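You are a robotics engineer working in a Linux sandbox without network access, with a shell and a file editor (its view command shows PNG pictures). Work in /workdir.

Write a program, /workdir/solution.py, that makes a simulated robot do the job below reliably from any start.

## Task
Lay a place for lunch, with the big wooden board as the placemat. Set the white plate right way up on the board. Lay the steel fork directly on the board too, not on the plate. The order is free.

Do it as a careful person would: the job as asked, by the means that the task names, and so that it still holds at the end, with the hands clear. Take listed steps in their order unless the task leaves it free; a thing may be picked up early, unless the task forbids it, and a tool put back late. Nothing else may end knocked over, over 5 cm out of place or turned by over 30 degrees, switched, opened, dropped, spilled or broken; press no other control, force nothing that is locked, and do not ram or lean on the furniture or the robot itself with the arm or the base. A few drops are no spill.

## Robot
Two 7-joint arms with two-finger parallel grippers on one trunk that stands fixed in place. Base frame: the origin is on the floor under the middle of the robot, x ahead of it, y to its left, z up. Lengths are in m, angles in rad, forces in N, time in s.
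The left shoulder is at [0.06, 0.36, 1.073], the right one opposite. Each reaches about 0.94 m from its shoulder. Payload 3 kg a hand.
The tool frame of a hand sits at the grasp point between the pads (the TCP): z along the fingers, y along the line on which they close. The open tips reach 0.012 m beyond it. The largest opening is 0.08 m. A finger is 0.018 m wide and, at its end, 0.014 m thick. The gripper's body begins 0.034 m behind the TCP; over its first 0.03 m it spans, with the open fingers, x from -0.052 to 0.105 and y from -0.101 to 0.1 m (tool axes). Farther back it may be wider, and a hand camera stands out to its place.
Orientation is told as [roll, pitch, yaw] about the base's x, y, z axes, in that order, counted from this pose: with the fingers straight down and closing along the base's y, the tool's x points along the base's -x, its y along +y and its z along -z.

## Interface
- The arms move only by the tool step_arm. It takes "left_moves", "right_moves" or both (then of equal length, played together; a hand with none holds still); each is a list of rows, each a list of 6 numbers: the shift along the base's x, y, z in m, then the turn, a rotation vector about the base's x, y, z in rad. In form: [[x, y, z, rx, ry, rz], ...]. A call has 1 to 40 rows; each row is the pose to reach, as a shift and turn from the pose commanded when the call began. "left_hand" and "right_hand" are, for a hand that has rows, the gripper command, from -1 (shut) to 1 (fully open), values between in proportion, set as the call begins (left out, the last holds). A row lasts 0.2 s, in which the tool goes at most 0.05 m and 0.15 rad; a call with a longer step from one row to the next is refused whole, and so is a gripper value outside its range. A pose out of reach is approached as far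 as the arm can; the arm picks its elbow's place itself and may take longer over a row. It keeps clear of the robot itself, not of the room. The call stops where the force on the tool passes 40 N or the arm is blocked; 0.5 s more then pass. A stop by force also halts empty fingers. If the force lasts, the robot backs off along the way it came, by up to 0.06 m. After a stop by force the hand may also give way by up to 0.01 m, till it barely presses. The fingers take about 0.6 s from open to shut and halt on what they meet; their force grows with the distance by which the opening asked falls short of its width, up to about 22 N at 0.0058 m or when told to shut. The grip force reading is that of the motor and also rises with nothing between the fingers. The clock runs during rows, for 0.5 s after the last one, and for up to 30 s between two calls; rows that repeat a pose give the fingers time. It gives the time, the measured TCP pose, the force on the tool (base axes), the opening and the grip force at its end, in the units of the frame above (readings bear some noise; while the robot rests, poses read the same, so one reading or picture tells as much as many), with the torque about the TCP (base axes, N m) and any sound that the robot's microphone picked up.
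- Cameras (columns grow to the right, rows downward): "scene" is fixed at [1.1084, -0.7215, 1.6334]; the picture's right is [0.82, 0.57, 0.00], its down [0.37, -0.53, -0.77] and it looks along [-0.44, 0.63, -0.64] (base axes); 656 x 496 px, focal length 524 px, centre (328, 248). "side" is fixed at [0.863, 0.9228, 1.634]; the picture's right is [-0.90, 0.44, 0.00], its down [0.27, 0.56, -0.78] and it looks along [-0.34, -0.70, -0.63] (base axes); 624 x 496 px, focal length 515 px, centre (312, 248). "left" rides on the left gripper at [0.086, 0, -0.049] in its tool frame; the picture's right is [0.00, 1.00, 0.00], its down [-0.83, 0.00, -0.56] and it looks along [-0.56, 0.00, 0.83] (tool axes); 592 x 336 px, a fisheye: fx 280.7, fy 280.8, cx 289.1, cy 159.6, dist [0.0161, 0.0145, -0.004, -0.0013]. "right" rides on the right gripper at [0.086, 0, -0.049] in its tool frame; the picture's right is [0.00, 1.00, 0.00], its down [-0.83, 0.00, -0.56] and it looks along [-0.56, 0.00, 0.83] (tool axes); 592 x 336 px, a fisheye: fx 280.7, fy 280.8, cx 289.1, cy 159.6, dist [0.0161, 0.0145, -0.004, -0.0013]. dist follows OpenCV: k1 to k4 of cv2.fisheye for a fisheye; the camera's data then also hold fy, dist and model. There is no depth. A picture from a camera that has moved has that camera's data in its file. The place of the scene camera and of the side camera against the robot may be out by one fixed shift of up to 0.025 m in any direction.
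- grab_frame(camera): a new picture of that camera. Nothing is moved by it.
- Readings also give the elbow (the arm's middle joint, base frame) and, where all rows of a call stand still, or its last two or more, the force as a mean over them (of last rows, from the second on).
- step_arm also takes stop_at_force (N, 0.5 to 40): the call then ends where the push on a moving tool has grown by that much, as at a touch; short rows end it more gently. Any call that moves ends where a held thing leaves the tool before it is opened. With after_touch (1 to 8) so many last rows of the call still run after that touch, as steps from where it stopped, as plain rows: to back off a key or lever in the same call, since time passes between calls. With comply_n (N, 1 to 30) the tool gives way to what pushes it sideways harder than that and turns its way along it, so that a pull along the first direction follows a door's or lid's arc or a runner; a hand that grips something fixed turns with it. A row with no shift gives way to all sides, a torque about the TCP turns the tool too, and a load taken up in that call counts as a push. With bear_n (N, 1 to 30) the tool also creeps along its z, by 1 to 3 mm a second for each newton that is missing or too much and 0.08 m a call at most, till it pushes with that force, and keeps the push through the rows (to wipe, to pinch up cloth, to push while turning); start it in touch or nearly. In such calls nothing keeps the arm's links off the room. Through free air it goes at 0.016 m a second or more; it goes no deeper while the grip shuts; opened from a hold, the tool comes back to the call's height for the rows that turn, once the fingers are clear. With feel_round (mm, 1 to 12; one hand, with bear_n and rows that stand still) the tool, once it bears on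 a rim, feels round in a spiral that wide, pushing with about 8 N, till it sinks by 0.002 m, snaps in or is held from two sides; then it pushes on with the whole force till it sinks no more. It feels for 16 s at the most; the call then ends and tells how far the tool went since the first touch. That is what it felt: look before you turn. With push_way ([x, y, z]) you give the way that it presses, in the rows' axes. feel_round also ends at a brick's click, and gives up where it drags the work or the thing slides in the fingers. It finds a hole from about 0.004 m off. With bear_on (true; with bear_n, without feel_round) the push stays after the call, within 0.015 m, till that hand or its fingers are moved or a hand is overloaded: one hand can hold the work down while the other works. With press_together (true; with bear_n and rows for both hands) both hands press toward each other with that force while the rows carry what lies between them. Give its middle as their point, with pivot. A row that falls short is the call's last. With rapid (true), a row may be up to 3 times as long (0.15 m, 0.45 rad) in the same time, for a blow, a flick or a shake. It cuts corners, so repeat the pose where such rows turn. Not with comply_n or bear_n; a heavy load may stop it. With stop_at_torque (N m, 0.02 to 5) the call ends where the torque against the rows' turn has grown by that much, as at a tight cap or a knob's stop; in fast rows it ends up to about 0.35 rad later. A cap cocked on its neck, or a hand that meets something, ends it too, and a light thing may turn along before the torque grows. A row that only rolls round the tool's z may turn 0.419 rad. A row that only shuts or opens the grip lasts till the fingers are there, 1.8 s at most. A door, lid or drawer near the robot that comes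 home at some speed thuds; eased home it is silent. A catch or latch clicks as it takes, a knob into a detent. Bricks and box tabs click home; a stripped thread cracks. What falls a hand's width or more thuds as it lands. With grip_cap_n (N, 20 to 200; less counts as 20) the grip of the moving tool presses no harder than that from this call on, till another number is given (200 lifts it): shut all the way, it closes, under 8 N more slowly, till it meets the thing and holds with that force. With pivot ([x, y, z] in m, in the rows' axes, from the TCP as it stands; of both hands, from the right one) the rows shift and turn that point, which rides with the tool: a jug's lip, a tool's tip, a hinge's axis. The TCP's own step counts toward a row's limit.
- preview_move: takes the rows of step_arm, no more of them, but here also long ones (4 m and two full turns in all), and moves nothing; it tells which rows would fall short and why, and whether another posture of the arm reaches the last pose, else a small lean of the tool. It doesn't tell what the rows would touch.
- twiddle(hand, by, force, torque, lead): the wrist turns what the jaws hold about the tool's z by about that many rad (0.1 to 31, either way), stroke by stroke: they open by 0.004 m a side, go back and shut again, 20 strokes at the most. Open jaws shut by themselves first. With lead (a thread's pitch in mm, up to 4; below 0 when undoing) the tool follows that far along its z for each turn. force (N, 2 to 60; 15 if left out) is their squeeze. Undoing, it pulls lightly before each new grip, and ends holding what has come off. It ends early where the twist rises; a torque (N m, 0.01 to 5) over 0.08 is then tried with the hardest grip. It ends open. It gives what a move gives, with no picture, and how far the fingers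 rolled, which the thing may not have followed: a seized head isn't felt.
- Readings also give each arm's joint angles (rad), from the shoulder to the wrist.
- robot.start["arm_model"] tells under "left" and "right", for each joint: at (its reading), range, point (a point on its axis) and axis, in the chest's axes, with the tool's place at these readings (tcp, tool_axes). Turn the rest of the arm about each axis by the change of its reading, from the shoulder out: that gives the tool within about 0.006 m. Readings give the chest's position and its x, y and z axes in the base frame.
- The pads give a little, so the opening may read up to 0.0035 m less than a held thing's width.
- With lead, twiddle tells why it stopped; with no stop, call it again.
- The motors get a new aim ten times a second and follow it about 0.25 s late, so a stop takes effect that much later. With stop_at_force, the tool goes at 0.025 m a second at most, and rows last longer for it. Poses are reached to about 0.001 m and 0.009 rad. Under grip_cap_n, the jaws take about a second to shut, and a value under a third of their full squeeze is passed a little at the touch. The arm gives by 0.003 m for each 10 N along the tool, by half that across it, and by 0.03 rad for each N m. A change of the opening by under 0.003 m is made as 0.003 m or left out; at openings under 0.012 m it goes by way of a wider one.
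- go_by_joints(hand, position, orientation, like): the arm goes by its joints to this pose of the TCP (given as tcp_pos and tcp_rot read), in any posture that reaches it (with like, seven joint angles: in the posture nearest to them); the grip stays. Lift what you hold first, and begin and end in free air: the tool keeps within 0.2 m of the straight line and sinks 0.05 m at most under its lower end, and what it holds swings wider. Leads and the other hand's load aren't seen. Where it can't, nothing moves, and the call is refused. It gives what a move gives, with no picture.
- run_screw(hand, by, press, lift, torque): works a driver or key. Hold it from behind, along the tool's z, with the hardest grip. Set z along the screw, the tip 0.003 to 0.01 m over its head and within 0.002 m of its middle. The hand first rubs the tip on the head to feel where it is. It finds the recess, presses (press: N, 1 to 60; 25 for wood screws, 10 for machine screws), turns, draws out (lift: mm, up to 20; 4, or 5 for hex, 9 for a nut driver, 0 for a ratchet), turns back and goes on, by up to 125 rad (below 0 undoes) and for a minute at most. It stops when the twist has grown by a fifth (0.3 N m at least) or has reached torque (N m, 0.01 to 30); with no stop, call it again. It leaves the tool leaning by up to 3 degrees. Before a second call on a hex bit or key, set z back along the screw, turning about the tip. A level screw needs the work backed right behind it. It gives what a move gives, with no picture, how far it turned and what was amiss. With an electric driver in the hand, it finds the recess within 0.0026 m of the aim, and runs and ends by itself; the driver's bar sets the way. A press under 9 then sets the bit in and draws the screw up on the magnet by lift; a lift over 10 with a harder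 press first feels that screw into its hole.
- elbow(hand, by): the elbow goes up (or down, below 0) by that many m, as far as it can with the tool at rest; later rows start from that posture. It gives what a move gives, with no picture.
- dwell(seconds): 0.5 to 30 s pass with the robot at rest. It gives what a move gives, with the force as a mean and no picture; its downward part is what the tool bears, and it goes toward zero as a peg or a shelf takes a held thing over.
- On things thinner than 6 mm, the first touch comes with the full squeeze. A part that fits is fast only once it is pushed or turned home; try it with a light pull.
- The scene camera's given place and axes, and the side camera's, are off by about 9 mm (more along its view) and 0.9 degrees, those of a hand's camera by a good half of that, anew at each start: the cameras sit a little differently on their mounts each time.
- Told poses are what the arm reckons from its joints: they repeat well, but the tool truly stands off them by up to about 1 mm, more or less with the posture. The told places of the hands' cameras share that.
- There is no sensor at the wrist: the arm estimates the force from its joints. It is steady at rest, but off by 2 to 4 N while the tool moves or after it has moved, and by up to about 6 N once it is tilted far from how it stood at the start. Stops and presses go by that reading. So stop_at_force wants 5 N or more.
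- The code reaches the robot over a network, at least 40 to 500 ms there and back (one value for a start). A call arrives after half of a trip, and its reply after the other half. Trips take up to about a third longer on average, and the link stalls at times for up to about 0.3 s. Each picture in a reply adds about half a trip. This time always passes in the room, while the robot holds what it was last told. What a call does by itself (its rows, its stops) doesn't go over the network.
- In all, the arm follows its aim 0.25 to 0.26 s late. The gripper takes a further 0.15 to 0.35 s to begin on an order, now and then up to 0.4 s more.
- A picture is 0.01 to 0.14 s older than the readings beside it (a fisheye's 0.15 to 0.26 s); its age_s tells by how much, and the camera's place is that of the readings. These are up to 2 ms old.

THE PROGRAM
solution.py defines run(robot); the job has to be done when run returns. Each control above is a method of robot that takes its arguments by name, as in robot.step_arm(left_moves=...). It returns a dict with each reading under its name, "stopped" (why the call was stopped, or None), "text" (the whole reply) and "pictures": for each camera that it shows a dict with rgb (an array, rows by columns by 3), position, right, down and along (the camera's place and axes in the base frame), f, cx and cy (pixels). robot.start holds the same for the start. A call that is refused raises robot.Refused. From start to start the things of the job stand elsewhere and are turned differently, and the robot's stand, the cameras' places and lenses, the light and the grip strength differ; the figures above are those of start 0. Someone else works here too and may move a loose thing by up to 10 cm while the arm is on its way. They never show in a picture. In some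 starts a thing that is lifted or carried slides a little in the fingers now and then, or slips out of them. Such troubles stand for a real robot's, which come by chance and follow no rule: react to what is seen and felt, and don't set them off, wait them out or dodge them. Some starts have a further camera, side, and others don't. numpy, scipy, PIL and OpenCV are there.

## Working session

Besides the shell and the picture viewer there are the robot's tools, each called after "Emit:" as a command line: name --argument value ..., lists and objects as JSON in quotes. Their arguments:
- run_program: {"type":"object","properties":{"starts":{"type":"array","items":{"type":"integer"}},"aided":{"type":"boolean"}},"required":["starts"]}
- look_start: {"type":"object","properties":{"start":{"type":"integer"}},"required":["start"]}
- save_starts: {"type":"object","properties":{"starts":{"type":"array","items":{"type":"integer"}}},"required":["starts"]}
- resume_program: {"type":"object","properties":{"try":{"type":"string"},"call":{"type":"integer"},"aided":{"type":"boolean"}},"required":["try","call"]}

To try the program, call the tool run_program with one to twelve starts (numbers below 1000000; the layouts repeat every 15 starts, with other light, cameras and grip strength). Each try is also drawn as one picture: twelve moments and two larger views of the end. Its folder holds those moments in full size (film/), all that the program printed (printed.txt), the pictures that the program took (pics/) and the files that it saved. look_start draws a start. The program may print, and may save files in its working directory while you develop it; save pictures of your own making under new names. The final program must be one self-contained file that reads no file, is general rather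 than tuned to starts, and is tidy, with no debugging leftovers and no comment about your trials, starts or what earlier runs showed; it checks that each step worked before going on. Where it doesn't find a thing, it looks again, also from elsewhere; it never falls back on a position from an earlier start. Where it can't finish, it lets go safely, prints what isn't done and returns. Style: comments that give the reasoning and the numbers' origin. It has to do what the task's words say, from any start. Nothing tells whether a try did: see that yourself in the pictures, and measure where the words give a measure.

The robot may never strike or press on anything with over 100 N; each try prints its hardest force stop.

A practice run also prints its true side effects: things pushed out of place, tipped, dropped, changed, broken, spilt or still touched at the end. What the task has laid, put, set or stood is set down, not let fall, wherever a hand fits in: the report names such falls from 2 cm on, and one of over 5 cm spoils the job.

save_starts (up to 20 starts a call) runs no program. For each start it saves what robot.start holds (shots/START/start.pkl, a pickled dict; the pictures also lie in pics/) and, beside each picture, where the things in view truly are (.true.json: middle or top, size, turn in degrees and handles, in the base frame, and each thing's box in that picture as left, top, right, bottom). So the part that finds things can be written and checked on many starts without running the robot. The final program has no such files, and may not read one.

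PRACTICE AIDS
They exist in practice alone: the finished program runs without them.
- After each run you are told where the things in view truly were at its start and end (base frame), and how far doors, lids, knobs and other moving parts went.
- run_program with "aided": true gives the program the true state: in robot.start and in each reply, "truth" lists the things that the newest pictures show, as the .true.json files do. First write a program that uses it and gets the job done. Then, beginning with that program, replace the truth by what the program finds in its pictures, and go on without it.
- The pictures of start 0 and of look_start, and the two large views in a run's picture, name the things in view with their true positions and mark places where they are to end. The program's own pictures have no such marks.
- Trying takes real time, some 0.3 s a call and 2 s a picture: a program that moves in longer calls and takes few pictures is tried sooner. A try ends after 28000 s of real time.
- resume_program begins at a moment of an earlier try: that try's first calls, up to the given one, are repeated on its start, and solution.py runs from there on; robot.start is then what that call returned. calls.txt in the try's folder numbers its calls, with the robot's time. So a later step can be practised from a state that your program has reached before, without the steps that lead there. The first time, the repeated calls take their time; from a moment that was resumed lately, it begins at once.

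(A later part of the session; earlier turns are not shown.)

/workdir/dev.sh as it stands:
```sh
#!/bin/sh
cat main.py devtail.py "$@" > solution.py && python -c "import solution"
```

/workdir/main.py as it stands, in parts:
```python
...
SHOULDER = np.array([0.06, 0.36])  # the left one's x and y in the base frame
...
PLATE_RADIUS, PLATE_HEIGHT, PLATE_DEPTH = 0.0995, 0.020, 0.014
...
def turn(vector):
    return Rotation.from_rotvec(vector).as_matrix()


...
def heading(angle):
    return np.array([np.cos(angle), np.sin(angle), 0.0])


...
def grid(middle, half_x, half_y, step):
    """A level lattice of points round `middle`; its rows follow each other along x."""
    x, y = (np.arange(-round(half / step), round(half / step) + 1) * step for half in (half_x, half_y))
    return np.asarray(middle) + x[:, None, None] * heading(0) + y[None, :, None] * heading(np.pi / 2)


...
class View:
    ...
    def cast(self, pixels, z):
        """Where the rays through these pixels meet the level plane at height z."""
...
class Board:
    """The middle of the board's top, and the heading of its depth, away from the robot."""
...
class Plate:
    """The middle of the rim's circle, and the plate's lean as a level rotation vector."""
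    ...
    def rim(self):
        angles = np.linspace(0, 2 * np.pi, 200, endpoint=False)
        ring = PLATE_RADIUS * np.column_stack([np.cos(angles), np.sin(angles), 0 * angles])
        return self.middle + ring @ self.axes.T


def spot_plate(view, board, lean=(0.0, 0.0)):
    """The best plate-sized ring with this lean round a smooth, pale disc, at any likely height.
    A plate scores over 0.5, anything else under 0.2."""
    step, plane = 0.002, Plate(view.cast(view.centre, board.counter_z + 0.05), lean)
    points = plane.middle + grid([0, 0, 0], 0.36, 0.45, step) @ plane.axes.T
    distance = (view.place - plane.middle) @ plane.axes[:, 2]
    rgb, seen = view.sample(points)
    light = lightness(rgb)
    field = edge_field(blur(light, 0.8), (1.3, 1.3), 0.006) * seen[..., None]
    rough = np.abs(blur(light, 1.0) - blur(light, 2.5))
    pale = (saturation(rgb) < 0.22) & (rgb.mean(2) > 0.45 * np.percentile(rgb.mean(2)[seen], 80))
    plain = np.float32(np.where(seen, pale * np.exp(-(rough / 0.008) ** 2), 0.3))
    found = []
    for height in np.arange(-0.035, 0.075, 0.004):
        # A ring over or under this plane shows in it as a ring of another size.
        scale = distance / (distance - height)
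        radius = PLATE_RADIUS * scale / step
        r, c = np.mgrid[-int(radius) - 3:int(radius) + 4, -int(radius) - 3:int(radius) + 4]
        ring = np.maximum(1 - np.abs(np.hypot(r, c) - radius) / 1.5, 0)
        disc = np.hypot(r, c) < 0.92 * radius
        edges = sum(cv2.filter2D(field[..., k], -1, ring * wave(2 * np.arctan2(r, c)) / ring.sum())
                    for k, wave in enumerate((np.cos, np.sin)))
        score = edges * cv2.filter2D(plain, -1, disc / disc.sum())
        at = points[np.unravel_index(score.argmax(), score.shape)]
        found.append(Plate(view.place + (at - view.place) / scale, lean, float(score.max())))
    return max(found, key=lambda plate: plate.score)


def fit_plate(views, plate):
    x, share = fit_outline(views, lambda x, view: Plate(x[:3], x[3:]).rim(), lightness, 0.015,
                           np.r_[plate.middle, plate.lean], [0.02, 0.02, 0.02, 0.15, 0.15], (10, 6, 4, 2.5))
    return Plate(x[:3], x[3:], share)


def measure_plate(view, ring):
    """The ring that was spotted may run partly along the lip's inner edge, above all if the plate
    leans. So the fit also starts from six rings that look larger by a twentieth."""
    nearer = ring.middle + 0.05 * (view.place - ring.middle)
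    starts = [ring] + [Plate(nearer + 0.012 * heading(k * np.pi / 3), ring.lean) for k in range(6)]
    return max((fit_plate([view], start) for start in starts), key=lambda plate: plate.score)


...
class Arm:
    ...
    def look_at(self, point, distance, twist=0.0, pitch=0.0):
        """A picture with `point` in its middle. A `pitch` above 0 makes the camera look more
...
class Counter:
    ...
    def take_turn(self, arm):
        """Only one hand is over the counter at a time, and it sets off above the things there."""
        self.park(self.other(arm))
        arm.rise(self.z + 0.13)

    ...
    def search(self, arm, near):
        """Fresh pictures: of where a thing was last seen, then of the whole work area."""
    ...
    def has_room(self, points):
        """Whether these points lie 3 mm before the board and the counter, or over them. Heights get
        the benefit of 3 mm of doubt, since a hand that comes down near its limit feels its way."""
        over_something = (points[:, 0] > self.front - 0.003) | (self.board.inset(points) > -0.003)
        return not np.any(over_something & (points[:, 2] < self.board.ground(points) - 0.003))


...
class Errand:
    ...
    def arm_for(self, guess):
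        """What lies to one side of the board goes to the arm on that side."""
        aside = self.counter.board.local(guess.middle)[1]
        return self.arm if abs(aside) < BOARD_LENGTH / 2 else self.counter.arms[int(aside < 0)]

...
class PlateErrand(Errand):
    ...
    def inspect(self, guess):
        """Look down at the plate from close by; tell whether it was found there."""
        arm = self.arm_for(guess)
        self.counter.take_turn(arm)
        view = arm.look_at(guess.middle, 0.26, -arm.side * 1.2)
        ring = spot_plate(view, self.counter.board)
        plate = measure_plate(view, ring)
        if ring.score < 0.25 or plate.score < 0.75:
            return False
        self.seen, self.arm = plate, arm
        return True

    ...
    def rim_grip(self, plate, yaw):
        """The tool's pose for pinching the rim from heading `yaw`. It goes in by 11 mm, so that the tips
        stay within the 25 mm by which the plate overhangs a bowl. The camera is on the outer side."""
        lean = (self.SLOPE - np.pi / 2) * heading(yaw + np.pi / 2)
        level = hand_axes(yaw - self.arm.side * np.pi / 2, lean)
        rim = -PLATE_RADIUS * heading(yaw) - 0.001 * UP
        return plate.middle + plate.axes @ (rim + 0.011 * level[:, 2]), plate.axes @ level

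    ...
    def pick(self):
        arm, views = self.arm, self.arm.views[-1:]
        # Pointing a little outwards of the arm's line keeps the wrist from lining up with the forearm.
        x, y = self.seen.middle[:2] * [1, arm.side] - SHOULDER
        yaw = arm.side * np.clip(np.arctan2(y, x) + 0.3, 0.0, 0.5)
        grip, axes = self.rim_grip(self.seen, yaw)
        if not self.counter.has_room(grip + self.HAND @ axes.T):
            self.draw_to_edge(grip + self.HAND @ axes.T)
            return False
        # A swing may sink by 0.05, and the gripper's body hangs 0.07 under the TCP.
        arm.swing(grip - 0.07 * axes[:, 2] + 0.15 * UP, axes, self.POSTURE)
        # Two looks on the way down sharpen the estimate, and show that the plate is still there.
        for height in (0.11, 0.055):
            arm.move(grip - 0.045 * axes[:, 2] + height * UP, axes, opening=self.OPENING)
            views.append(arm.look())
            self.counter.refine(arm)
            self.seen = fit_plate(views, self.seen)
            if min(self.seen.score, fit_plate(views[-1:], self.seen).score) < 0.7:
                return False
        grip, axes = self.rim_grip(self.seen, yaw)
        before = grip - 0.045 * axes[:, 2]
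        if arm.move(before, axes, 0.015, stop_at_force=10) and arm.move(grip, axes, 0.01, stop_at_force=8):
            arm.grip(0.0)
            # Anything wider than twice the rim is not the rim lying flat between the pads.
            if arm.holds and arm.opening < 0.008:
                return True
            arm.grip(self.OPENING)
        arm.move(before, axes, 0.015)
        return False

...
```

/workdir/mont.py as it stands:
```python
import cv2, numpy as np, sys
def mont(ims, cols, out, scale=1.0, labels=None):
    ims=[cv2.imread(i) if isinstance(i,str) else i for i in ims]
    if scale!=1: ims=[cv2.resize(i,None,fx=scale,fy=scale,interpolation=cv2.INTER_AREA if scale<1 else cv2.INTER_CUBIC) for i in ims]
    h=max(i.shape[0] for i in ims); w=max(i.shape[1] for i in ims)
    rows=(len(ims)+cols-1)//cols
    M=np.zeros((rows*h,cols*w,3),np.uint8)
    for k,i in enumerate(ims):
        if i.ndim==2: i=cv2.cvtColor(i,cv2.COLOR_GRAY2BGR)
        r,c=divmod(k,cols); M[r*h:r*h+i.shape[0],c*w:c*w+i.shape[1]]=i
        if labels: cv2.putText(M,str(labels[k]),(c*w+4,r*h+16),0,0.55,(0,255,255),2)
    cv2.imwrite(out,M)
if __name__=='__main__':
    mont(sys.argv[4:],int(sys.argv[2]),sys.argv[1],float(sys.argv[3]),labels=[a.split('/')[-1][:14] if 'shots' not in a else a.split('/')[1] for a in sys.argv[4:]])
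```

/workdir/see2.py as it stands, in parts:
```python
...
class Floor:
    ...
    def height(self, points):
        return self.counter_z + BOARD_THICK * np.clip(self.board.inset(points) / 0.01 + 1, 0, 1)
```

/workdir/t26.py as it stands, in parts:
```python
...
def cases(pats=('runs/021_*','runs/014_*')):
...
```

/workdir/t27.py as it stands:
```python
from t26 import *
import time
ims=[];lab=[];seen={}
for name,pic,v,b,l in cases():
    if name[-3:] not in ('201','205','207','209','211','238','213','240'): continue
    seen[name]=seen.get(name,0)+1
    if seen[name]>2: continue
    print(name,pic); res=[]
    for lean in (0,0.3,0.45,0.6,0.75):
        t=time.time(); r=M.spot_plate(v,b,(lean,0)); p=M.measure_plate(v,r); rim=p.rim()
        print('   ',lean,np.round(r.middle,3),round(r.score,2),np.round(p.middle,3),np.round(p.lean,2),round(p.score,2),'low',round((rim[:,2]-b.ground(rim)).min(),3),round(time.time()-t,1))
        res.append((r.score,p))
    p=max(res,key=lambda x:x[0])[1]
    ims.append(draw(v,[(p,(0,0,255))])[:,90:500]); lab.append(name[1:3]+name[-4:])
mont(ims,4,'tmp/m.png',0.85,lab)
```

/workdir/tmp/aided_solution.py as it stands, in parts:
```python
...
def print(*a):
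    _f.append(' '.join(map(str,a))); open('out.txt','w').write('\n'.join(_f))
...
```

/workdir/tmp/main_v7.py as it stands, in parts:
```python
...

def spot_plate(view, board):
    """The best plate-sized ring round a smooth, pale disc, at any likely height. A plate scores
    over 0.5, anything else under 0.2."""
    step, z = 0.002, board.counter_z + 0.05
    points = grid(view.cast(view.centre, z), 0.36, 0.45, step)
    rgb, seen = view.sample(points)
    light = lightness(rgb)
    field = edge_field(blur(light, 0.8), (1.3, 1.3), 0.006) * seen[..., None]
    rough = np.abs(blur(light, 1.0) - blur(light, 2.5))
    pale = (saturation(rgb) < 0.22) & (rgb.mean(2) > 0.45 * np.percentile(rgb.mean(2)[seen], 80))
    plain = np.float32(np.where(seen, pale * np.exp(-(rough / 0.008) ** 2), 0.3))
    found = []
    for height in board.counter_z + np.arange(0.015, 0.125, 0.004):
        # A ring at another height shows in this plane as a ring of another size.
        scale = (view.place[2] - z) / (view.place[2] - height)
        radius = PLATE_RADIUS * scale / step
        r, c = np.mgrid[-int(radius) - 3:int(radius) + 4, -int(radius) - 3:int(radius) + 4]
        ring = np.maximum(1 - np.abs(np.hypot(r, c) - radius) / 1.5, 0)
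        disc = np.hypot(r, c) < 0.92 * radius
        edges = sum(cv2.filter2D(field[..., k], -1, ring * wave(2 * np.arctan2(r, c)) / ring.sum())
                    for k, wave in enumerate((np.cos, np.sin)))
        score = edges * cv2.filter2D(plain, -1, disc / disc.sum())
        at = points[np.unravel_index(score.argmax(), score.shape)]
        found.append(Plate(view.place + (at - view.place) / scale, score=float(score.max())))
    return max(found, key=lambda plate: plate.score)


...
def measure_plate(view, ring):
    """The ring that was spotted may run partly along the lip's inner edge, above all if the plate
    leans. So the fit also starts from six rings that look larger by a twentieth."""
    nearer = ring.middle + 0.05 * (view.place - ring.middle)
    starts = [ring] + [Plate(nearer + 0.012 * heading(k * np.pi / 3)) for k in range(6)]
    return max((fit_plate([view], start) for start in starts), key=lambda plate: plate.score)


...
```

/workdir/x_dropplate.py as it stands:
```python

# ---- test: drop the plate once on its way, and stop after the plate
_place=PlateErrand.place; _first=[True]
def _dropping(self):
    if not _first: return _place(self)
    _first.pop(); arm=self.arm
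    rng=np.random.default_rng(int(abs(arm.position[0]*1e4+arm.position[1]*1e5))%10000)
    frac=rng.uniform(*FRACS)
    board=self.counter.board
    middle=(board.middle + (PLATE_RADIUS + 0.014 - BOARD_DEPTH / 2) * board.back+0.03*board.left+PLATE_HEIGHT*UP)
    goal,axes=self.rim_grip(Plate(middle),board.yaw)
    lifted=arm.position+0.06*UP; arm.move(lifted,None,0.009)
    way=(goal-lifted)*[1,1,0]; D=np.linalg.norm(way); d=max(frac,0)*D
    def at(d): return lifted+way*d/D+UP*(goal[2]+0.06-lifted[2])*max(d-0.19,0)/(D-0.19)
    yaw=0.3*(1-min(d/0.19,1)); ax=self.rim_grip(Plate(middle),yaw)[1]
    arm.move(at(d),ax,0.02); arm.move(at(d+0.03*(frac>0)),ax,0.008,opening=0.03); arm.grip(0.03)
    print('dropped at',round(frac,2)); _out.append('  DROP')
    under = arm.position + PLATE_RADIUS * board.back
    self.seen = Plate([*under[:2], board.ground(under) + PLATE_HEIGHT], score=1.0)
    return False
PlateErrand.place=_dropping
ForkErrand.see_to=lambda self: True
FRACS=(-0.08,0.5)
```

```bash
cd /workdir && cp tmp/main_v7.py main.py && python - <<'E'
s=open('main.py').read()
def rep(a,b):
    global s
    assert s.count(a)==1,a
    s=s.replace(a,b)
rep('''def spot_plate(view, board):
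    """The best plate-sized ring round a smooth, pale disc, at any likely height. A plate scores
    over 0.5, anything else under 0.2."""
    step, z = 0.002, board.counter_z + 0.05
    points = grid(view.cast(view.centre, z), 0.36, 0.45, step)
''','''def spot_plate(view, board, lean=(0.0, 0.0)):
    """The best plate-sized ring with this lean round a smooth, pale disc, at any likely height.
    A plate scores over 0.5, anything else under 0.2."""
    step, z = 0.002, board.counter_z + 0.05
    points = view.cast(view.centre, z) + grid([0, 0, 0], 0.36, 0.45, step) @ turn([*lean, 0]).T
''')
rep("found.append(Plate(view.place + (at - view.place) / scale, score=float(score.max())))","found.append(Plate(view.place + (at - view.place) / scale, lean, float(score.max())))")
rep('Plate(nearer + 0.012 * heading(k * np.pi / 3))','Plate(nearer + 0.012 * heading(k * np.pi / 3), ring.lean)')
open('main.py','w').write(s)
E
python t27.py
```

```text
021_start201 9
    0 [0.781 0.367 0.925] 0.15 [0.79  0.358 0.915] [-0.06  0.  ] 0.92 low -0.0 0.9
    0.3 [0.759 0.278 0.995] 0.19 [0.745 0.291 1.01 ] [ 0.31 -0.08] 0.76 low 0.068 0.8
    0.45 [0.785 0.202 0.928] 0.33 [0.752 0.223 0.964] [ 0.57 -0.09] 0.95 low -0.019 0.8
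    0.6 [0.755 0.224 0.971] 0.46 [0.752 0.223 0.964] [ 0.57 -0.09] 0.95 low -0.019 0.8
    0.75 [0.75  0.234 0.966] 0.39 [0.748 0.221 0.972] [ 0.69 -0.01] 0.64 low -0.015 0.8
021_start201 11
    0 [0.77  0.347 0.925] 0.24 [0.774 0.337 0.915] [ 0.   -0.05] 0.85 low -0.0 0.8
    0.3 [0.754 0.335 0.952] 0.23 [0.756 0.332 0.954] [0.3  0.01] 0.76 low 0.014 0.8
    0.45 [0.808 0.134 0.871] 0.32 [0.786 0.165 0.902] [ 0.49 -0.08] 0.77 low -0.074 0.8
    0.6 [0.742 0.21  0.94 ] 0.49 [0.751 0.223 0.964] [ 0.57 -0.09] 0.89 low -0.018 0.8
    0.75 [0.736 0.216 0.925] 0.39 [0.746 0.221 0.949] [ 0.64 -0.06] 0.78 low -0.039 0.8
021_start205 9
    0 [0.792 0.303 0.925] 0.36 [0.795 0.308 0.937] [0.11 0.04] 0.68 low 0.016 0.8
    0.3 [0.797 0.277 0.925] 0.57 [0.78  0.287 0.949] [0.33 0.05] 1.0 low -0.013 0.8
    0.45 [0.771 0.275 0.948] 0.44 [0.78  0.286 0.949] [0.34 0.05] 1.0 low -0.013 0.8
    0.6 [0.783 0.295 0.936] 0.34 [0.768 0.307 0.941] [ 0.61 -0.12] 0.81 low -0.028 0.8
    0.75 [0.755 0.309 0.965] 0.21 [0.758 0.307 0.98 ] [ 0.69 -0.01] 0.71 low 0.006 0.8
021_start205 11
    0 [0.789 0.284 0.925] 0.33 [0.78  0.294 0.947] [0.25 0.05] 0.68 low 0.006 0.8
    0.3 [0.78  0.276 0.935] 0.63 [0.781 0.286 0.948] [0.33 0.05] 0.97 low -0.013 0.8
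    0.45 [0.784 0.286 0.94 ] 0.45 [0.781 0.287 0.949] [0.34 0.05] 0.99 low -0.013 0.8
    0.6 [0.79  0.289 0.915] 0.37 [0.783 0.292 0.929] [0.54 0.04] 0.72 low -0.033 0.8
    0.75 [0.784 0.308 0.925] 0.3 [0.796 0.316 0.937] [0.72 0.03] 0.81 low -0.039 0.9
021_start207 9
    0 [0.792 0.259 0.929] 0.33 [0.784 0.251 0.953] [0.23 0.08] 0.76 low 0.019 0.9
    0.3 [0.785 0.229 0.935] 0.61 [0.783 0.237 0.946] [0.29 0.04] 1.0 low -0.011 0.8
    0.45 [0.782 0.205 0.929] 0.45 [0.784 0.235 0.944] [0.3  0.04] 1.0 low -0.014 0.8
    0.6 [0.811 0.083 0.827] 0.41 [0.798 0.122 0.858] [ 0.51 -0.03] 0.97 low -0.119 0.8
    0.75 [0.747 0.247 0.967] 0.23 [0.738 0.255 0.978] [ 0.71 -0.01] 0.82 low 0.003 0.8
021_start209 9
    0 [0.825 0.259 0.937] 0.26 [0.826 0.263 0.936] [-0.11  0.1 ] 0.75 low 0.011 0.9
    0.3 [0.82  0.231 0.942] 0.47 [0.798 0.233 0.956] [ 0.43 -0.09] 0.94 low -0.013 0.8
    0.45 [0.81  0.25  0.973] 0.51 [0.813 0.254 0.979] [ 0.45 -0.01] 0.79 low 0.026 0.8
    0.6 [0.857 0.058 0.818] 0.42 [0.875 0.068 0.834] [0.66 0.06] 0.74 low -0.155 0.8
    0.75 [0.791 0.24  0.918] 0.36 [0.8   0.235 0.945] [ 0.52 -0.08] 0.96 low -0.015 0.8
021_start209 11
    0 [0.823 0.258 0.937] 0.26 [0.823 0.267 0.948] [ 0.07 -0.04] 0.7 low 0.03 0.8
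    0.3 [0.807 0.242 0.951] 0.47 [0.804 0.246 0.962] [ 0.37 -0.06] 0.81 low 0.016 0.9
    0.45 [0.812 0.248 0.971] 0.51 [0.807 0.253 0.972] [ 0.41 -0.04] 0.8 low 0.023 0.9
    0.6 [0.794 0.232 0.933] 0.4 [0.798 0.233 0.956] [ 0.43 -0.09] 0.96 low -0.013 0.9
    0.75 [0.789 0.239 0.916] 0.38 [0.797 0.234 0.951] [ 0.47 -0.06] 0.94 low -0.012 0.9
021_start211 9
    0 [0.701 0.174 0.941] 0.33 [0.702 0.177 0.954] [ 0.13 -0.02] 0.79 low 0.012 0.9
    0.3 [0.687 0.164 0.961] 0.51 [0.675 0.168 0.969] [ 0.36 -0.13] 0.96 low 0.003 0.9
    0.45 [0.695 0.14  0.953] 0.48 [0.676 0.168 0.968] [ 0.36 -0.13] 0.99 low 0.003 0.9
    0.6 [0.732 0.007 0.845] 0.44 [ 0.728 -0.008  0.831] [ 0.59 -0.02] 0.9 low -0.153 0.9
    0.75 [0.678 0.175 0.964] 0.25 [0.67  0.179 0.971] [ 0.68 -0.01] 0.79 low -0.002 0.8
021_start213 9
    0 [0.718 0.162 0.941] 0.72 [0.715 0.179 0.941] [-0.24 -0.01] 1.0 low 0.008 0.9
    0.3 [0.721 0.101 0.922] 0.54 [0.716 0.133 0.93 ] [ 0.09 -0.03] 0.88 low -0.008 0.9
    0.45 [0.728 0.016 0.868] 0.49 [0.727 0.037 0.875] [0.35 0.  ] 0.83 low -0.087 0.9
    0.6 [ 0.734 -0.067  0.806] 0.32 [ 0.726 -0.067  0.797] [ 0.43 -0.04] 0.85 low -0.173 0.9
    0.75 [0.717 0.11  0.928] 0.26 [0.717 0.101 0.921] [ 0.39 -0.02] 1.0 low -0.045 0.8
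014_start238 9
    0 [0.696 0.241 0.925] 0.35 [0.697 0.248 0.941] [ 0.13 -0.07] 0.58 low 0.017 0.9
    0.3 [0.693 0.222 0.926] 0.51 [0.691 0.233 0.953] [ 0.36 -0.12] 0.92 low -0.012 0.8
    0.45 [0.692 0.231 0.946] 0.46 [0.691 0.234 0.954] [ 0.36 -0.12] 0.92 low -0.011 0.8
    0.6 [0.688 0.237 0.929] 0.41 [0.691 0.233 0.952] [ 0.36 -0.11] 0.9 low -0.012 0.8
    0.75 [0.687 0.253 0.936] 0.35 [0.69  0.237 0.945] [ 0.45 -0.07] 0.92 low -0.015 0.8
014_start238 11
    0 [0.694 0.242 0.925] 0.34 [0.688 0.243 0.945] [ 0.23 -0.09] 0.6 low 0.004 0.8
    0.3 [0.691 0.221 0.924] 0.5 [0.691 0.234 0.953] [ 0.36 -0.12] 0.93 low -0.011 0.8
    0.45 [0.691 0.233 0.947] 0.46 [0.691 0.234 0.954] [ 0.37 -0.12] 0.94 low -0.011 0.8
    0.6 [0.686 0.238 0.93 ] 0.4 [0.691 0.234 0.953] [ 0.36 -0.12] 0.9 low -0.012 0.8
    0.75 [0.69  0.253 0.933] 0.36 [0.69  0.237 0.944] [ 0.45 -0.07] 0.89 low -0.015 0.8
014_start240 9
    0 [0.78  0.239 0.925] 0.58 [0.776 0.255 0.937] [-0.14 -0.01] 0.94 low 0.013 0.8
    0.3 [0.779 0.216 0.937] 0.47 [0.779 0.232 0.933] [ 0.08 -0.  ] 0.84 low -0.003 0.8
    0.45 [0.782 0.172 0.912] 0.44 [0.781 0.217 0.926] [ 0.16 -0.  ] 1.0 low -0.018 0.8
    0.6 [0.787 0.101 0.858] 0.35 [0.79  0.121 0.858] [ 0.41 -0.02] 1.0 low -0.111 0.8
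    0.75 [ 0.803 -0.003  0.757] 0.26 [ 0.814 -0.011  0.746] [0.62 0.02] 0.94 low -0.24 0.8
```

```bash
cd /workdir && cat > t28.py <<'E'
from t26 import *
from multiprocessing import Pool
cv2.setNumThreads(1)
C=list(cases())
def job(k):
    name,pic,v,b,l=C[k]; r0=M.spot_plate(v,b); out=f'{name} {pic} level {r0.score:.2f}'
    for lean in (0.35,0.4,0.45):
        r=M.spot_plate(v,b,(lean,0))
        if r.score>r0.score:
            p=M.measure_plate(v,r); out+=f' | {r.score:.2f} {np.round(p.middle,3)} {p.lean[0]:.2f} s{p.score:.2f}'
        else: out+=f' | {r.score:.2f}'
    return out
with Pool(4) as P:
    for o in P.map(job,range(len(C))): print(o[4:].replace('start',''))
E
nproc; python t28.py
```

```text
2
201 9 level 0.15 | 0.23 [0.752 0.223 0.964] 0.57 s0.95 | 0.26 [0.752 0.223 0.964] 0.57 s0.95 | 0.33 [0.752 0.223 0.964] 0.57 s0.95
201 11 level 0.24 | 0.23 | 0.23 | 0.32 [0.786 0.165 0.902] 0.49 s0.77
201 14 level 0.20 | 0.24 [0.768 0.279 0.995] 0.33 s0.77 | 0.27 [0.753 0.293 1.008] 0.32 s0.73 | 0.34 [0.794 0.19  0.917] 0.46 s0.74
201 18 level 0.39 | 0.10 | 0.10 | 0.09
203 9 level 0.68 | 0.44 | 0.44 | 0.44
205 9 level 0.36 | 0.58 [0.78  0.287 0.949] 0.34 s1.00 | 0.54 [0.78  0.287 0.949] 0.34 s1.00 | 0.44 [0.78  0.286 0.949] 0.34 s1.00
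205 11 level 0.33 | 0.65 [0.781 0.286 0.948] 0.33 s0.97 | 0.55 [0.781 0.286 0.948] 0.33 s0.97 | 0.45 [0.781 0.287 0.949] 0.34 s0.99
205 13 level 0.33 | 0.60 [0.781 0.287 0.949] 0.33 s0.97 | 0.53 [0.781 0.287 0.949] 0.33 s0.97 | 0.44 [0.745 0.316 0.986] 0.41 s0.73
207 9 level 0.33 | 0.60 [0.783 0.237 0.946] 0.29 s1.00 | 0.50 [0.783 0.237 0.946] 0.30 s1.00 | 0.45 [0.784 0.235 0.944] 0.30 s1.00
209 9 level 0.26 | 0.53 [0.808 0.264 0.974] 0.33 s0.77 | 0.55 [0.805 0.249 0.968] 0.40 s0.76 | 0.51 [0.813 0.254 0.979] 0.45 s0.79
209 11 level 0.26 | 0.53 [0.811 0.249 0.97 ] 0.42 s0.82 | 0.55 [0.819 0.258 0.979] 0.43 s0.77 | 0.51 [0.807 0.253 0.972] 0.41 s0.80
209 13 level 0.32 | 0.54 [0.798 0.233 0.957] 0.43 s0.90 | 0.55 [0.798 0.233 0.957] 0.43 s0.90 | 0.54 [0.798 0.233 0.957] 0.43 s0.90
209 15 level 0.26 | 0.52 [0.808 0.251 0.973] 0.43 s0.82 | 0.53 [0.808 0.251 0.973] 0.43 s0.78 | 0.50 [0.815 0.264 0.985] 0.43 s0.85
209 17 level 0.29 | 0.53 [0.798 0.256 0.967] 0.33 s0.73 | 0.54 [0.798 0.233 0.956] 0.43 s0.90 | 0.53 [0.798 0.233 0.956] 0.43 s0.99
209 22 level 0.26 | 0.54 [0.798 0.246 0.962] 0.37 s0.76 | 0.55 [0.813 0.261 0.977] 0.38 s0.80 | 0.50 [0.804 0.26  0.974] 0.36 s0.72
209 25 level 0.21 | 0.51 [0.799 0.233 0.956] 0.43 s0.92 | 0.51 [0.806 0.265 0.977] 0.37 s0.85 | 0.50 [0.801 0.231 0.954] 0.42 s1.00
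209 27 level 0.33 | 0.55 [0.799 0.233 0.956] 0.43 s0.99 | 0.57 [0.799 0.233 0.956] 0.43 s0.99 | 0.55 [0.799 0.232 0.956] 0.43 s0.99
209 35 level 0.25 | 0.52 [0.807 0.25  0.97 ] 0.40 s0.76 | 0.55 [0.809 0.268 0.979] 0.34 s0.82 | 0.50 [0.811 0.26  0.981] 0.42 s0.81
209 37 level 0.26 | 0.52 [0.8   0.247 0.964] 0.38 s0.78 | 0.55 [0.798 0.233 0.957] 0.43 s0.94 | 0.51 [0.798 0.233 0.957] 0.43 s0.94
211 9 level 0.33 | 0.53 [0.675 0.168 0.969] 0.36 s0.96 | 0.54 [0.685 0.143 0.954] 0.44 s0.90 | 0.48 [0.676 0.168 0.968] 0.36 s0.99
213 9 level 0.72 | 0.52 | 0.51 | 0.49
215 9 level 0.65 | 0.44 | 0.43 | 0.39
233 9 level 0.71 | 0.48 | 0.44 | 0.42
234 10 level 0.66 | 0.54 | 0.50 | 0.46
235 9 level 0.73 | 0.44 | 0.47 | 0.43
236 11 level 0.78 | 0.51 | 0.49 | 0.47
237 9 level 0.71 | 0.43 | 0.44 | 0.43
238 9 level 0.35 | 0.52 [0.691 0.234 0.953] 0.36 s0.93 | 0.51 [0.691 0.233 0.953] 0.36 s0.92 | 0.46 [0.691 0.234 0.954] 0.36 s0.92
238 11 level 0.34 | 0.52 [0.691 0.234 0.953] 0.36 s0.93 | 0.51 [0.691 0.234 0.953] 0.36 s0.93 | 0.46 [0.691 0.234 0.954] 0.37 s0.94
238 13 level 0.32 | 0.53 [0.691 0.234 0.954] 0.36 s0.92 | 0.51 [0.691 0.234 0.954] 0.36 s0.96 | 0.45 [0.691 0.234 0.954] 0.36 s0.95
238 15 level 0.33 | 0.53 [0.691 0.234 0.953] 0.36 s0.96 | 0.51 [0.691 0.234 0.953] 0.36 s0.96 | 0.46 [0.691 0.234 0.953] 0.36 s0.96
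238 17 level 0.35 | 0.54 [0.692 0.233 0.951] 0.35 s0.91 | 0.54 [0.692 0.233 0.951] 0.35 s0.90 | 0.50 [0.691 0.233 0.952] 0.36 s0.86
238 20 level 0.34 | 0.51 [0.691 0.234 0.953] 0.36 s0.93 | 0.51 [0.691 0.234 0.953] 0.37 s0.93 | 0.47 [0.691 0.234 0.954] 0.37 s0.92
238 24 level 0.37 | 0.55 [0.691 0.233 0.953] 0.36 s0.95 | 0.53 [0.691 0.233 0.953] 0.36 s0.95 | 0.48 [0.691 0.233 0.953] 0.36 s0.94
238 26 level 0.36 | 0.55 [0.692 0.232 0.951] 0.35 s0.90 | 0.55 [0.692 0.233 0.951] 0.35 s0.87 | 0.51 [0.691 0.233 0.952] 0.36 s0.85
239 9 level 0.69 | 0.50 | 0.47 | 0.45
240 9 level 0.58 | 0.42 | 0.43 | 0.44
```

```bash
cd /workdir && python - <<'E'
import glob,re,numpy as np, main as M
R=[];S=[]
for d in sorted(glob.glob('runs/01[2-9]*/')+glob.glob('runs/020*/')):
    t=open(d+'out.txt').read().split('\n')
    if any('DROP' in l for l in t) and '014' in d: continue
    for a,b in zip(t,t[1:]):
        if 'spot_plate' in a and 'measure_plate' in b:
            R.append((float(re.search(r's=(\S+)\)',a)[1]),float(re.search(r's=(\S+)\)',b)[1]),d))
R.sort(); print(len(R),R[:8]); print(sorted(R,key=lambda r:r[1])[:8])
class A: side=1
class C(M.Counter):
    def __init__(s): pass
for name,mid,lean in (('021_start201',[0.752,0.223,0.964],[0.57,-0.09]),('021_start205',[0.78,0.287,0.949],[0.34,0.05]),('021_start207',[0.783,0.237,0.946],[0.29,0.04]),('021_start209',[0.798,0.233,0.956],[0.43,-0.09]),('021_start211',[0.676,0.168,0.968],[0.36,-0.13]),('014_start238',[0.691,0.234,0.953],[0.36,-0.12])):
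    t=open(f'runs/{name}/out.txt').read(); t=t[:t.index('DROP')]
    m=re.findall(r'spot_board -> Board\(\[(.*?)\] (\S+)',t)[-1]; c=C(); c.board=M.Board(np.array(m[0].split(),float),float(m[1])); c.front=float(re.findall(r'spot_counter_front -> (\S+)',t)[-1])
    e=M.PlateErrand.__new__(M.PlateErrand); e.arm=A; p=M.Plate(mid,lean); out=[]
    for yaw in (0.5,0.25,0.0,-0.3,-0.6,-0.9):
        g,ax=e.rim_grip(p,yaw); h=g+e.HAND@ax.T
        d=next(d for d in np.arange(0,1,0.003) if c.has_room(h-d*M.heading(0)))
        out.append(f'{yaw}:{d:.3f} z{g[2]:.3f}')
    print(name,'front',round(c.front,3),'board',np.round(c.board.middle[:2],2),*out)
E
```

```text
129 [(0.65, 0.88, 'runs/016_start256/'), (0.66, 0.94, 'runs/015_start244/'), (0.66, 1.0, 'runs/020_start281/'), (0.67, 0.97, 'runs/020_start281/'), (0.67, 1.0, 'runs/015_start244/'), (0.67, 1.0, 'runs/015_start244/'), (0.67, 1.0, 'runs/020_start272/'), (0.67, 1.0, 'runs/020_start272/')]
[(0.65, 0.88, 'runs/016_start256/'), (0.73, 0.91, 'runs/015_start243/'), (0.68, 0.93, 'runs/015_start247/'), (0.66, 0.94, 'runs/015_start244/'), (0.68, 0.94, 'runs/015_start241/'), (0.68, 0.94, 'runs/016_start251/'), (0.68, 0.94, 'runs/018_start265/'), (0.69, 0.94, 'runs/015_start248/')]
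021_start201 front 0.627 board [ 0.72 -0.09] 0.5:0.102 z0.929 0.25:0.045 z0.939 0.0:0.000 z0.951 -0.3:0.000 z0.966 -0.6:0.000 z0.980 -0.9:0.000 z0.992
021_start205 front 0.63 board [ 0.72 -0.03] 0.5:0.120 z0.933 0.25:0.063 z0.940 0.0:0.009 z0.948 -0.3:0.000 z0.956 -0.6:0.000 z0.964 -0.9:0.000 z0.969
021_start207 front 0.627 board [ 0.72 -0.09] 0.5:0.123 z0.931 0.25:0.069 z0.937 0.0:0.015 z0.944 -0.3:0.015 z0.951 -0.6:0.021 z0.958 -0.9:0.015 z0.962
021_start209 front 0.672 board [ 0.77 -0.09] 0.5:0.099 z0.926 0.25:0.045 z0.934 0.0:0.039 z0.943 -0.3:0.000 z0.954 -0.6:0.000 z0.965 -0.9:0.000 z0.975
021_start211 front 0.582 board [ 0.67 -0.13] 0.5:0.069 z0.937 0.25:0.045 z0.943 0.0:0.000 z0.951 -0.3:0.000 z0.961 -0.6:0.000 z0.971 -0.9:0.000 z0.980
014_start238 front 0.579 board [ 0.67 -0.08] 0.5:0.090 z0.923 0.25:0.033 z0.929 0.0:0.027 z0.937 -0.3:0.000 z0.947 -0.6:0.000 z0.956 -0.9:0.000 z0.965
```

```bash
cd /workdir && python - <<'E'
s=open('main.py').read()
def rep(a,b):
    global s
    assert s.count(a)==1,a
    s=s.replace(a,b)
rep('''def measure_plate(view, ring):
    """The ring that was spotted may run partly along the lip's inner edge, above all if the plate
    leans. So the fit also starts from six rings that look larger by a twentieth."""
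    nearer = ring.middle + 0.05 * (view.place - ring.middle)
''','''def measure_plate(views, ring):
    """The ring that the last view shows may run partly along the lip's inner edge, above all if
    the plate leans. So the fit also starts from six rings that look larger by a twentieth."""
    nearer = ring.middle + 0.05 * (views[-1].place - ring.middle)
''')
rep("return max((fit_plate([view], start) for start in starts)","return max((fit_plate(views, start) for start in starts)")
rep('''        """Look down at the plate from close by; tell whether it was found there."""
        arm = self.arm_for(guess)
        self.counter.take_turn(arm)
        view = arm.look_at(guess.middle, 0.26, -arm.side * 1.2)
        ring = spot_plate(view, self.counter.board)
        plate = measure_plate(view, ring)
        if ring.score < 0.25 or plate.score < 0.75:
            return False
''','''        """Look down at the plate from close by; tell whether it was found there. One that has slid
        off the bowl may lean on it by about 0.4, and shows its face only from the board's side."""
        arm, board = self.arm_for(guess), self.counter.board
        self.counter.take_turn(arm)
        views = [arm.look_at(guess.middle, 0.26, -arm.side * 1.2)]
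        ring = spot_plate(views[0], board)
        if ring.score < 0.5:
            views.append(arm.look_at(guess.middle, 0.26, arm.side * 1.2))
            ring = max((spot_plate(views[1], board, (arm.side * lean, 0)) for lean in (0.0, 0.4)),
                       key=lambda ring: ring.score)
        plate = measure_plate(views, ring)
        # The bowl's smaller ring passes for a plate that is sunk into the counter.
        if ring.score < 0.25 or plate.score < 0.75 or plate.rim()[:, 2].min() < board.counter_z - 0.01:
            return False
''')
rep('''        yaw = arm.side * np.clip(np.arctan2(y, x) + 0.3, 0.0, 0.5)
''','''        # On a leaning plate the grip goes round towards the raised side, where there is more room.
        yaw = arm.side * np.clip(np.arctan2(y, x) + 0.3, 0.0, 0.5) - 0.75 * self.seen.lean[0]
''')
open('main.py','w').write(s)
E
sed -i 's/^FRACS=.*/FRACS=(0.1,0.27)/' x_dropplate.py && ./dev.sh x_dropplate.py
```

```text
(no output)
```

```bash
cd /workdir && python - <<'E'
s=open('main.py').read()
a="plate.rim()[:, 2].min() < board.counter_z - 0.01:"
assert s.count(a)==1
s=s.replace(a,"plate.middle[2] < board.counter_z + PLATE_HEIGHT / 2:")
s=s.replace('''        # Pointing a little outwards of the arm's line keeps the wrist from lining up with the forearm.
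        x, y = self.seen.middle[:2] * [1, arm.side] - SHOULDER
        # On a leaning plate the grip goes round towards the raised side, where there is more room.
''','''        # Pointing a little outwards of the arm's line keeps the wrist from lining up with the forearm.
        # On a leaning plate the grip goes round towards the raised side, where there is more room.
        x, y = self.seen.middle[:2] * [1, arm.side] - SHOULDER
''')
open('main.py','w').write(s)
E
./dev.sh x_dropplate.py; awk 'length>110' main.py
```

```text
(no output)
```

Emit:
run_program --starts '[201,205,207,209,211,213,215,238]'

```text
start 201: the program ran to its end; ended at 201 s after 117 calls; force stops 0; side effects: cereal bowl was pushed out of place; picture: runs/022_start201/film.png
truly, at the start (base frame, m): side plate middle [0.77, 0.35, 0.982], turned 180.0 degrees; large chopping board middle [0.72, -0.085, 0.919], turned -90.0 degrees; fork middle [0.829, -0.563, 0.921], turned 0.0 degrees; cereal bowl middle [0.77, 0.35, 0.944], turned 180.0 degrees
truly, at the end (base frame, m): side plate middle [0.689, -0.056, 0.938], turned 132.0 degrees; large chopping board middle [0.72, -0.087, 0.919], turned -90.0 degrees; fork middle [0.829, -0.563, 0.921], turned 0.0 degrees; cereal bowl middle [0.76, 0.408, 0.944], turned -151.0 degrees
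truly, parts that move: toaster browning dial turns from 0 (shut) to 250 (open) degrees: 100 at the start, 100 to 100 on the way, 100 at the end; toaster cancel button slides from 0 (shut) to 2 (open) mm: -0 at the start, -0 to -0 on the way, -0 at the end; toaster lever slides from 0 (shut) to 76 (open) mm: -0 at the start, -0 to -0 on the way, -0 at the end; dial turns from 0 (shut) to 355 (open) degrees: 0 at the start, 0 to 0 on the way, 0 at the end; shallow drawer slides from 0 (shut) to 370 (open) mm: 0 at the start, 0 to 0 on the way, 0 at the end; kettle switch turns from 0 (shut) to 14 (open) degrees: 0 at the start, 0 to 0 on the way, 0 at the end; kettle lid turns from 0 (shut) to 82 (open) degrees: -0 at the start, -0 to -0 on the way, -0 at the end
dropped at 0.19
The plate lies on the board.
The fork lies on the board.

start 205: the program ran to its end; ended at 268 s after 171 calls; force stops 0; side effects: none; picture: runs/022_start205/film.png
truly, at the start (base frame, m): side plate middle [0.77, 0.4, 0.982], turned -180.0 degrees; large chopping board middle [0.72, -0.035, 0.919], turned -90.0 degrees; fork middle [0.776, -0.392, 0.921], turned -1.0 degrees; cereal bowl middle [0.77, 0.4, 0.944], turned -180.0 degrees
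truly, at the end (base frame, m): side plate middle [0.692, -0.005, 0.938], turned 153.0 degrees; large chopping board middle [0.72, -0.036, 0.919], turned -90.0 degrees; fork middle [0.776, -0.392, 0.921], turned -1.0 degrees; cereal bowl middle [0.77, 0.407, 0.944], turned -179.0 degrees
truly, parts that move: toaster browning dial turns from 0 (shut) to 250 (open) degrees: 100 at the start, 100 to 100 on the way, 100 at the end; toaster cancel button slides from 0 (shut) to 2 (open) mm: -0 at the start, -0 to -0 on the way, -0 at the end; toaster lever slides from 0 (shut) to 76 (open) mm: -0 at the start, -0 to -0 on the way, -0 at the end; dial turns from 0 (shut) to 355 (open) degrees: 0 at the start, 0 to 0 on the way, 0 at the end; shallow drawer slides from 0 (shut) to 370 (open) mm: 0 at the start, 0 to 0 on the way, 0 at the end; kettle switch turns from 0 (shut) to 14 (open) degrees: 0 at the start, 0 to 0 on the way, 0 at the end; kettle lid turns from 0 (shut) to 82 (open) degrees: -0 at the start, -0 to -0 on the way, -0 at the end
dropped at 0.24
The plate lies on the board.
The fork lies on the board.

start 207: the program ran to its end; ended at 156 s after 91 calls; force stops 0; side effects: none; picture: runs/022_start207/film.png
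truly, at the start (base frame, m): side plate middle [0.77, 0.35, 0.982], turned -180.0 degrees; large chopping board middle [0.72, -0.085, 0.919], turned -90.0 degrees; fork middle [0.779, -0.52, 0.921], turned -114.0 degrees
truly, at the end (base frame, m): side plate middle [0.689, -0.057, 0.938], turned 167.0 degrees; large chopping board middle [0.72, -0.085, 0.919], turned -90.0 degrees; fork middle [0.779, -0.52, 0.921], turned -114.0 degrees; cereal bowl middle [0.77, 0.359, 0.944], turned 179.0 degrees
truly, parts that move: toaster browning dial turns from 0 (shut) to 250 (open) degrees: 100 at the start, 100 to 100 on the way, 100 at the end; toaster cancel button slides from 0 (shut) to 2 (open) mm: -0 at the start, -0 to -0 on the way, -0 at the end; toaster lever slides from 0 (shut) to 76 (open) mm: -0 at the start, -0 to -0 on the way, -0 at the end; dial turns from 0 (shut) to 355 (open) degrees: 0 at the start, 0 to 0 on the way, 0 at the end; shallow drawer slides from 0 (shut) to 370 (open) mm: 0 at the start, 0 to 0 on the way, 0 at the end; kettle switch turns from 0 (shut) to 14 (open) degrees: 0 at the start, 0 to 0 on the way, 0 at the end
dropped at 0.21
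The plate lies on the board.
The fork lies on the board.

start 209: the program ran to its end; ended at 364 s after 218 calls; force stops 0; side effects: none; picture: runs/022_start209/film.png
truly, at the start (base frame, m): side plate middle [0.82, 0.35, 0.982], turned 180.0 degrees; large chopping board middle [0.77, -0.085, 0.919], turned -90.0 degrees; fork middle [0.706, -0.427, 0.921], turned 85.0 degrees; cereal bowl middle [0.82, 0.35, 0.944], turned 180.0 degrees
truly, at the end (base frame, m): side plate middle [0.738, -0.054, 0.938], turned 146.0 degrees; large chopping board middle [0.769, -0.103, 0.919], turned -91.0 degrees; fork middle [0.706, -0.427, 0.921], turned 85.0 degrees; cereal bowl middle [0.818, 0.396, 0.944], turned -177.0 degrees
truly, parts that move: toaster browning dial turns from 0 (shut) to 250 (open) degrees: 100 at the start, 100 to 100 on the way, 100 at the end; toaster cancel button slides from 0 (shut) to 2 (open) mm: -0 at the start, -0 to -0 on the way, -0 at the end; dial turns from 0 (shut) to 355 (open) degrees: 0 at the start, 0 to 0 on the way, 0 at the end; shallow drawer slides from 0 (shut) to 370 (open) mm: 0 at the start, 0 to 0 on the way, 0 at the end; kettle switch turns from 0 (shut) to 14 (open) degrees: 0 at the start, 0 to 0 on the way, 0 at the end; kettle lid turns from 0 (shut) to 82 (open) degrees: -0 at the start, -0 to -0 on the way, -0 at the end; toaster lever slides from 0 (shut) to 76 (open) mm: -0 at the start, -0 to -0 on the way, -0 at the end
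dropped at 0.19
The plate lies on the board.
The fork lies on the board.

start 211: the program ran to its end; ended at 179 s after 103 calls; force stops 0; side effects: none; picture: runs/022_start211/film.png
truly, at the start (base frame, m): side plate middle [0.72, 0.3, 0.982], turned -180.0 degrees; large chopping board middle [0.67, -0.135, 0.919], turned -90.0 degrees; fork middle [0.774, -0.525, 0.921], turned -64.0 degrees; cereal bowl middle [0.72, 0.3, 0.944], turned -180.0 degrees
truly, at the end (base frame, m): side plate middle [0.641, -0.107, 0.938], turned 175.0 degrees; large chopping board middle [0.67, -0.136, 0.919], turned -90.0 degrees; fork middle [0.774, -0.525, 0.921], turned -64.0 degrees; cereal bowl middle [0.721, 0.314, 0.944], turned 180.0 degrees
truly, parts that move: toaster browning dial turns from 0 (shut) to 250 (open) degrees: 100 at the start, 100 to 100 on the way, 100 at the end; toaster cancel button slides from 0 (shut) to 2 (open) mm: -0 at the start, -0 to -0 on the way, -0 at the end; toaster lever slides from 0 (shut) to 76 (open) mm: -0 at the start, -0 to -0 on the way, -0 at the end; dial turns from 0 (shut) to 355 (open) degrees: 0 at the start, 0 to 0 on the way, 0 at the end; shallow drawer slides from 0 (shut) to 370 (open) mm: 0 at the start, 0 to 0 on the way, 0 at the end; kettle switch turns from 0 (shut) to 14 (open) degrees: 0 at the start, 0 to 0 on the way, 0 at the end; kettle lid turns from 0 (shut) to 82 (open) degrees: -0 at the start, -0 to -0 on the way, -0 at the end
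dropped at 0.24
The plate lies on the board.
The fork lies on the board.

start 213: the program ran to its end; ended at 199 s after 109 calls; force stops 0; side effects: none; picture: runs/022_start213/film.png
truly, at the start (base frame, m): side plate middle [0.77, 0.35, 0.982], turned 180.0 degrees; large chopping board middle [0.72, -0.085, 0.919], turned -90.0 degrees; fork middle [0.688, -0.533, 0.921], turned 61.0 degrees; cereal bowl middle [0.77, 0.35, 0.944], turned 180.0 degrees
truly, at the end (base frame, m): side plate middle [0.69, -0.055, 0.938], turned 152.0 degrees; large chopping board middle [0.72, -0.086, 0.919], turned -90.0 degrees; fork middle [0.688, -0.533, 0.921], turned 61.0 degrees; cereal bowl middle [0.77, 0.354, 0.944], turned -178.0 degrees
truly, parts that move: toaster browning dial turns from 0 (shut) to 250 (open) degrees: 100 at the start, 100 to 100 on the way, 100 at the end; toaster cancel button slides from 0 (shut) to 2 (open) mm: -0 at the start, -0 to -0 on the way, -0 at the end; toaster lever slides from 0 (shut) to 76 (open) mm: -0 at the start, -0 to -0 on the way, -0 at the end; dial turns from 0 (shut) to 355 (open) degrees: 0 at the start, 0 to 0 on the way, 0 at the end; shallow drawer slides from 0 (shut) to 370 (open) mm: 0 at the start, 0 to 0 on the way, 0 at the end; kettle switch turns from 0 (shut) to 14 (open) degrees: 0 at the start, 0 to 0 on the way, 0 at the end
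dropped at 0.25
The plate lies on the board.
The fork lies on the board.

start 215: the program ran to its end; ended at 234 s after 128 calls; force stops 0; side effects: cereal bowl was pushed out of place; picture: runs/022_start215/film.png
truly, at the start (base frame, m): side plate middle [0.72, 0.4, 0.982], turned 180.0 degrees; large chopping board middle [0.67, -0.035, 0.919], turned -90.0 degrees; fork middle [0.65, -0.467, 0.921], turned 138.0 degrees; cereal bowl middle [0.72, 0.4, 0.944], turned 180.0 degrees
truly, at the end (base frame, m): side plate middle [0.639, -0.004, 0.938], turned 130.0 degrees; large chopping board middle [0.67, -0.036, 0.919], turned -90.0 degrees; fork middle [0.65, -0.467, 0.921], turned 138.0 degrees; cereal bowl middle [0.72, 0.461, 0.944], turned 161.0 degrees
truly, parts that move: toaster browning dial turns from 0 (shut) to 250 (open) degrees: 100 at the start, 100 to 100 on the way, 100 at the end; shallow drawer slides from 0 (shut) to 370 (open) mm: 0 at the start, 0 to 0 on the way, 0 at the end; kettle switch turns from 0 (shut) to 14 (open) degrees: 0 at the start, 0 to 0 on the way, 0 at the end; kettle lid turns from 0 (shut) to 82 (open) degrees: -0 at the start, -0 to -0 on the way, -0 at the end; toaster cancel button slides from 0 (shut) to 2 (open) mm: -0 at the start, -0 to -0 on the way, -0 at the end; toaster lever slides from 0 (shut) to 76 (open) mm: -0 at the start, -0 to -0 on the way, -0 at the end; dial turns from 0 (shut) to 355 (open) degrees: 0 at the start, 0 to 0 on the way, 0 at the end
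dropped at 0.14
The plate lies on the board.
The fork lies on the board.

start 238: the program ran to its end; ended at 209 s after 113 calls; force stops 0; side effects: cereal bowl was pushed out of place; picture: runs/022_start238/film.png
truly, at the start (base frame, m): side plate middle [0.72, 0.35, 0.982], turned -180.0 degrees; large chopping board middle [0.67, -0.085, 0.919], turned -90.0 degrees; fork middle [0.801, -0.547, 0.921], turned -80.0 degrees; cereal bowl middle [0.72, 0.35, 0.944], turned -180.0 degrees; dial middle [0.9, -0.45, 0.958], turned to 0.0 degrees (shut 0.0, open 355.0); kitchen timer middle [0.9, -0.45, 0.927], turned -90.0 degrees
truly, at the end (base frame, m): side plate middle [0.642, -0.055, 0.938], turned -179.0 degrees; large chopping board middle [0.67, -0.085, 0.919], turned -90.0 degrees; fork middle [0.801, -0.547, 0.921], turned -80.0 degrees; cereal bowl middle [0.699, 0.396, 0.944], turned -148.0 degrees
truly, parts that move: dial turns from 0 (shut) to 355 (open) degrees: 0 at the start, 0 to 0 on the way, 0 at the end; toaster browning dial turns from 0 (shut) to 250 (open) degrees: 100 at the start, 100 to 100 on the way, 100 at the end; toaster cancel button slides from 0 (shut) to 2 (open) mm: -0 at the start, -0 to -0 on the way, -0 at the end; toaster lever slides from 0 (shut) to 76 (open) mm: -0 at the start, -0 to -0 on the way, -0 at the end; shallow drawer slides from 0 (shut) to 370 (open) mm: 0 at the start, 0 to 0 on the way, 0 at the end; kettle switch turns from 0 (shut) to 14 (open) degrees: 0 at the start, 0 to 0 on the way, 0 at the end
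dropped at 0.17
The plate lies on the board.
The fork lies on the board.
```

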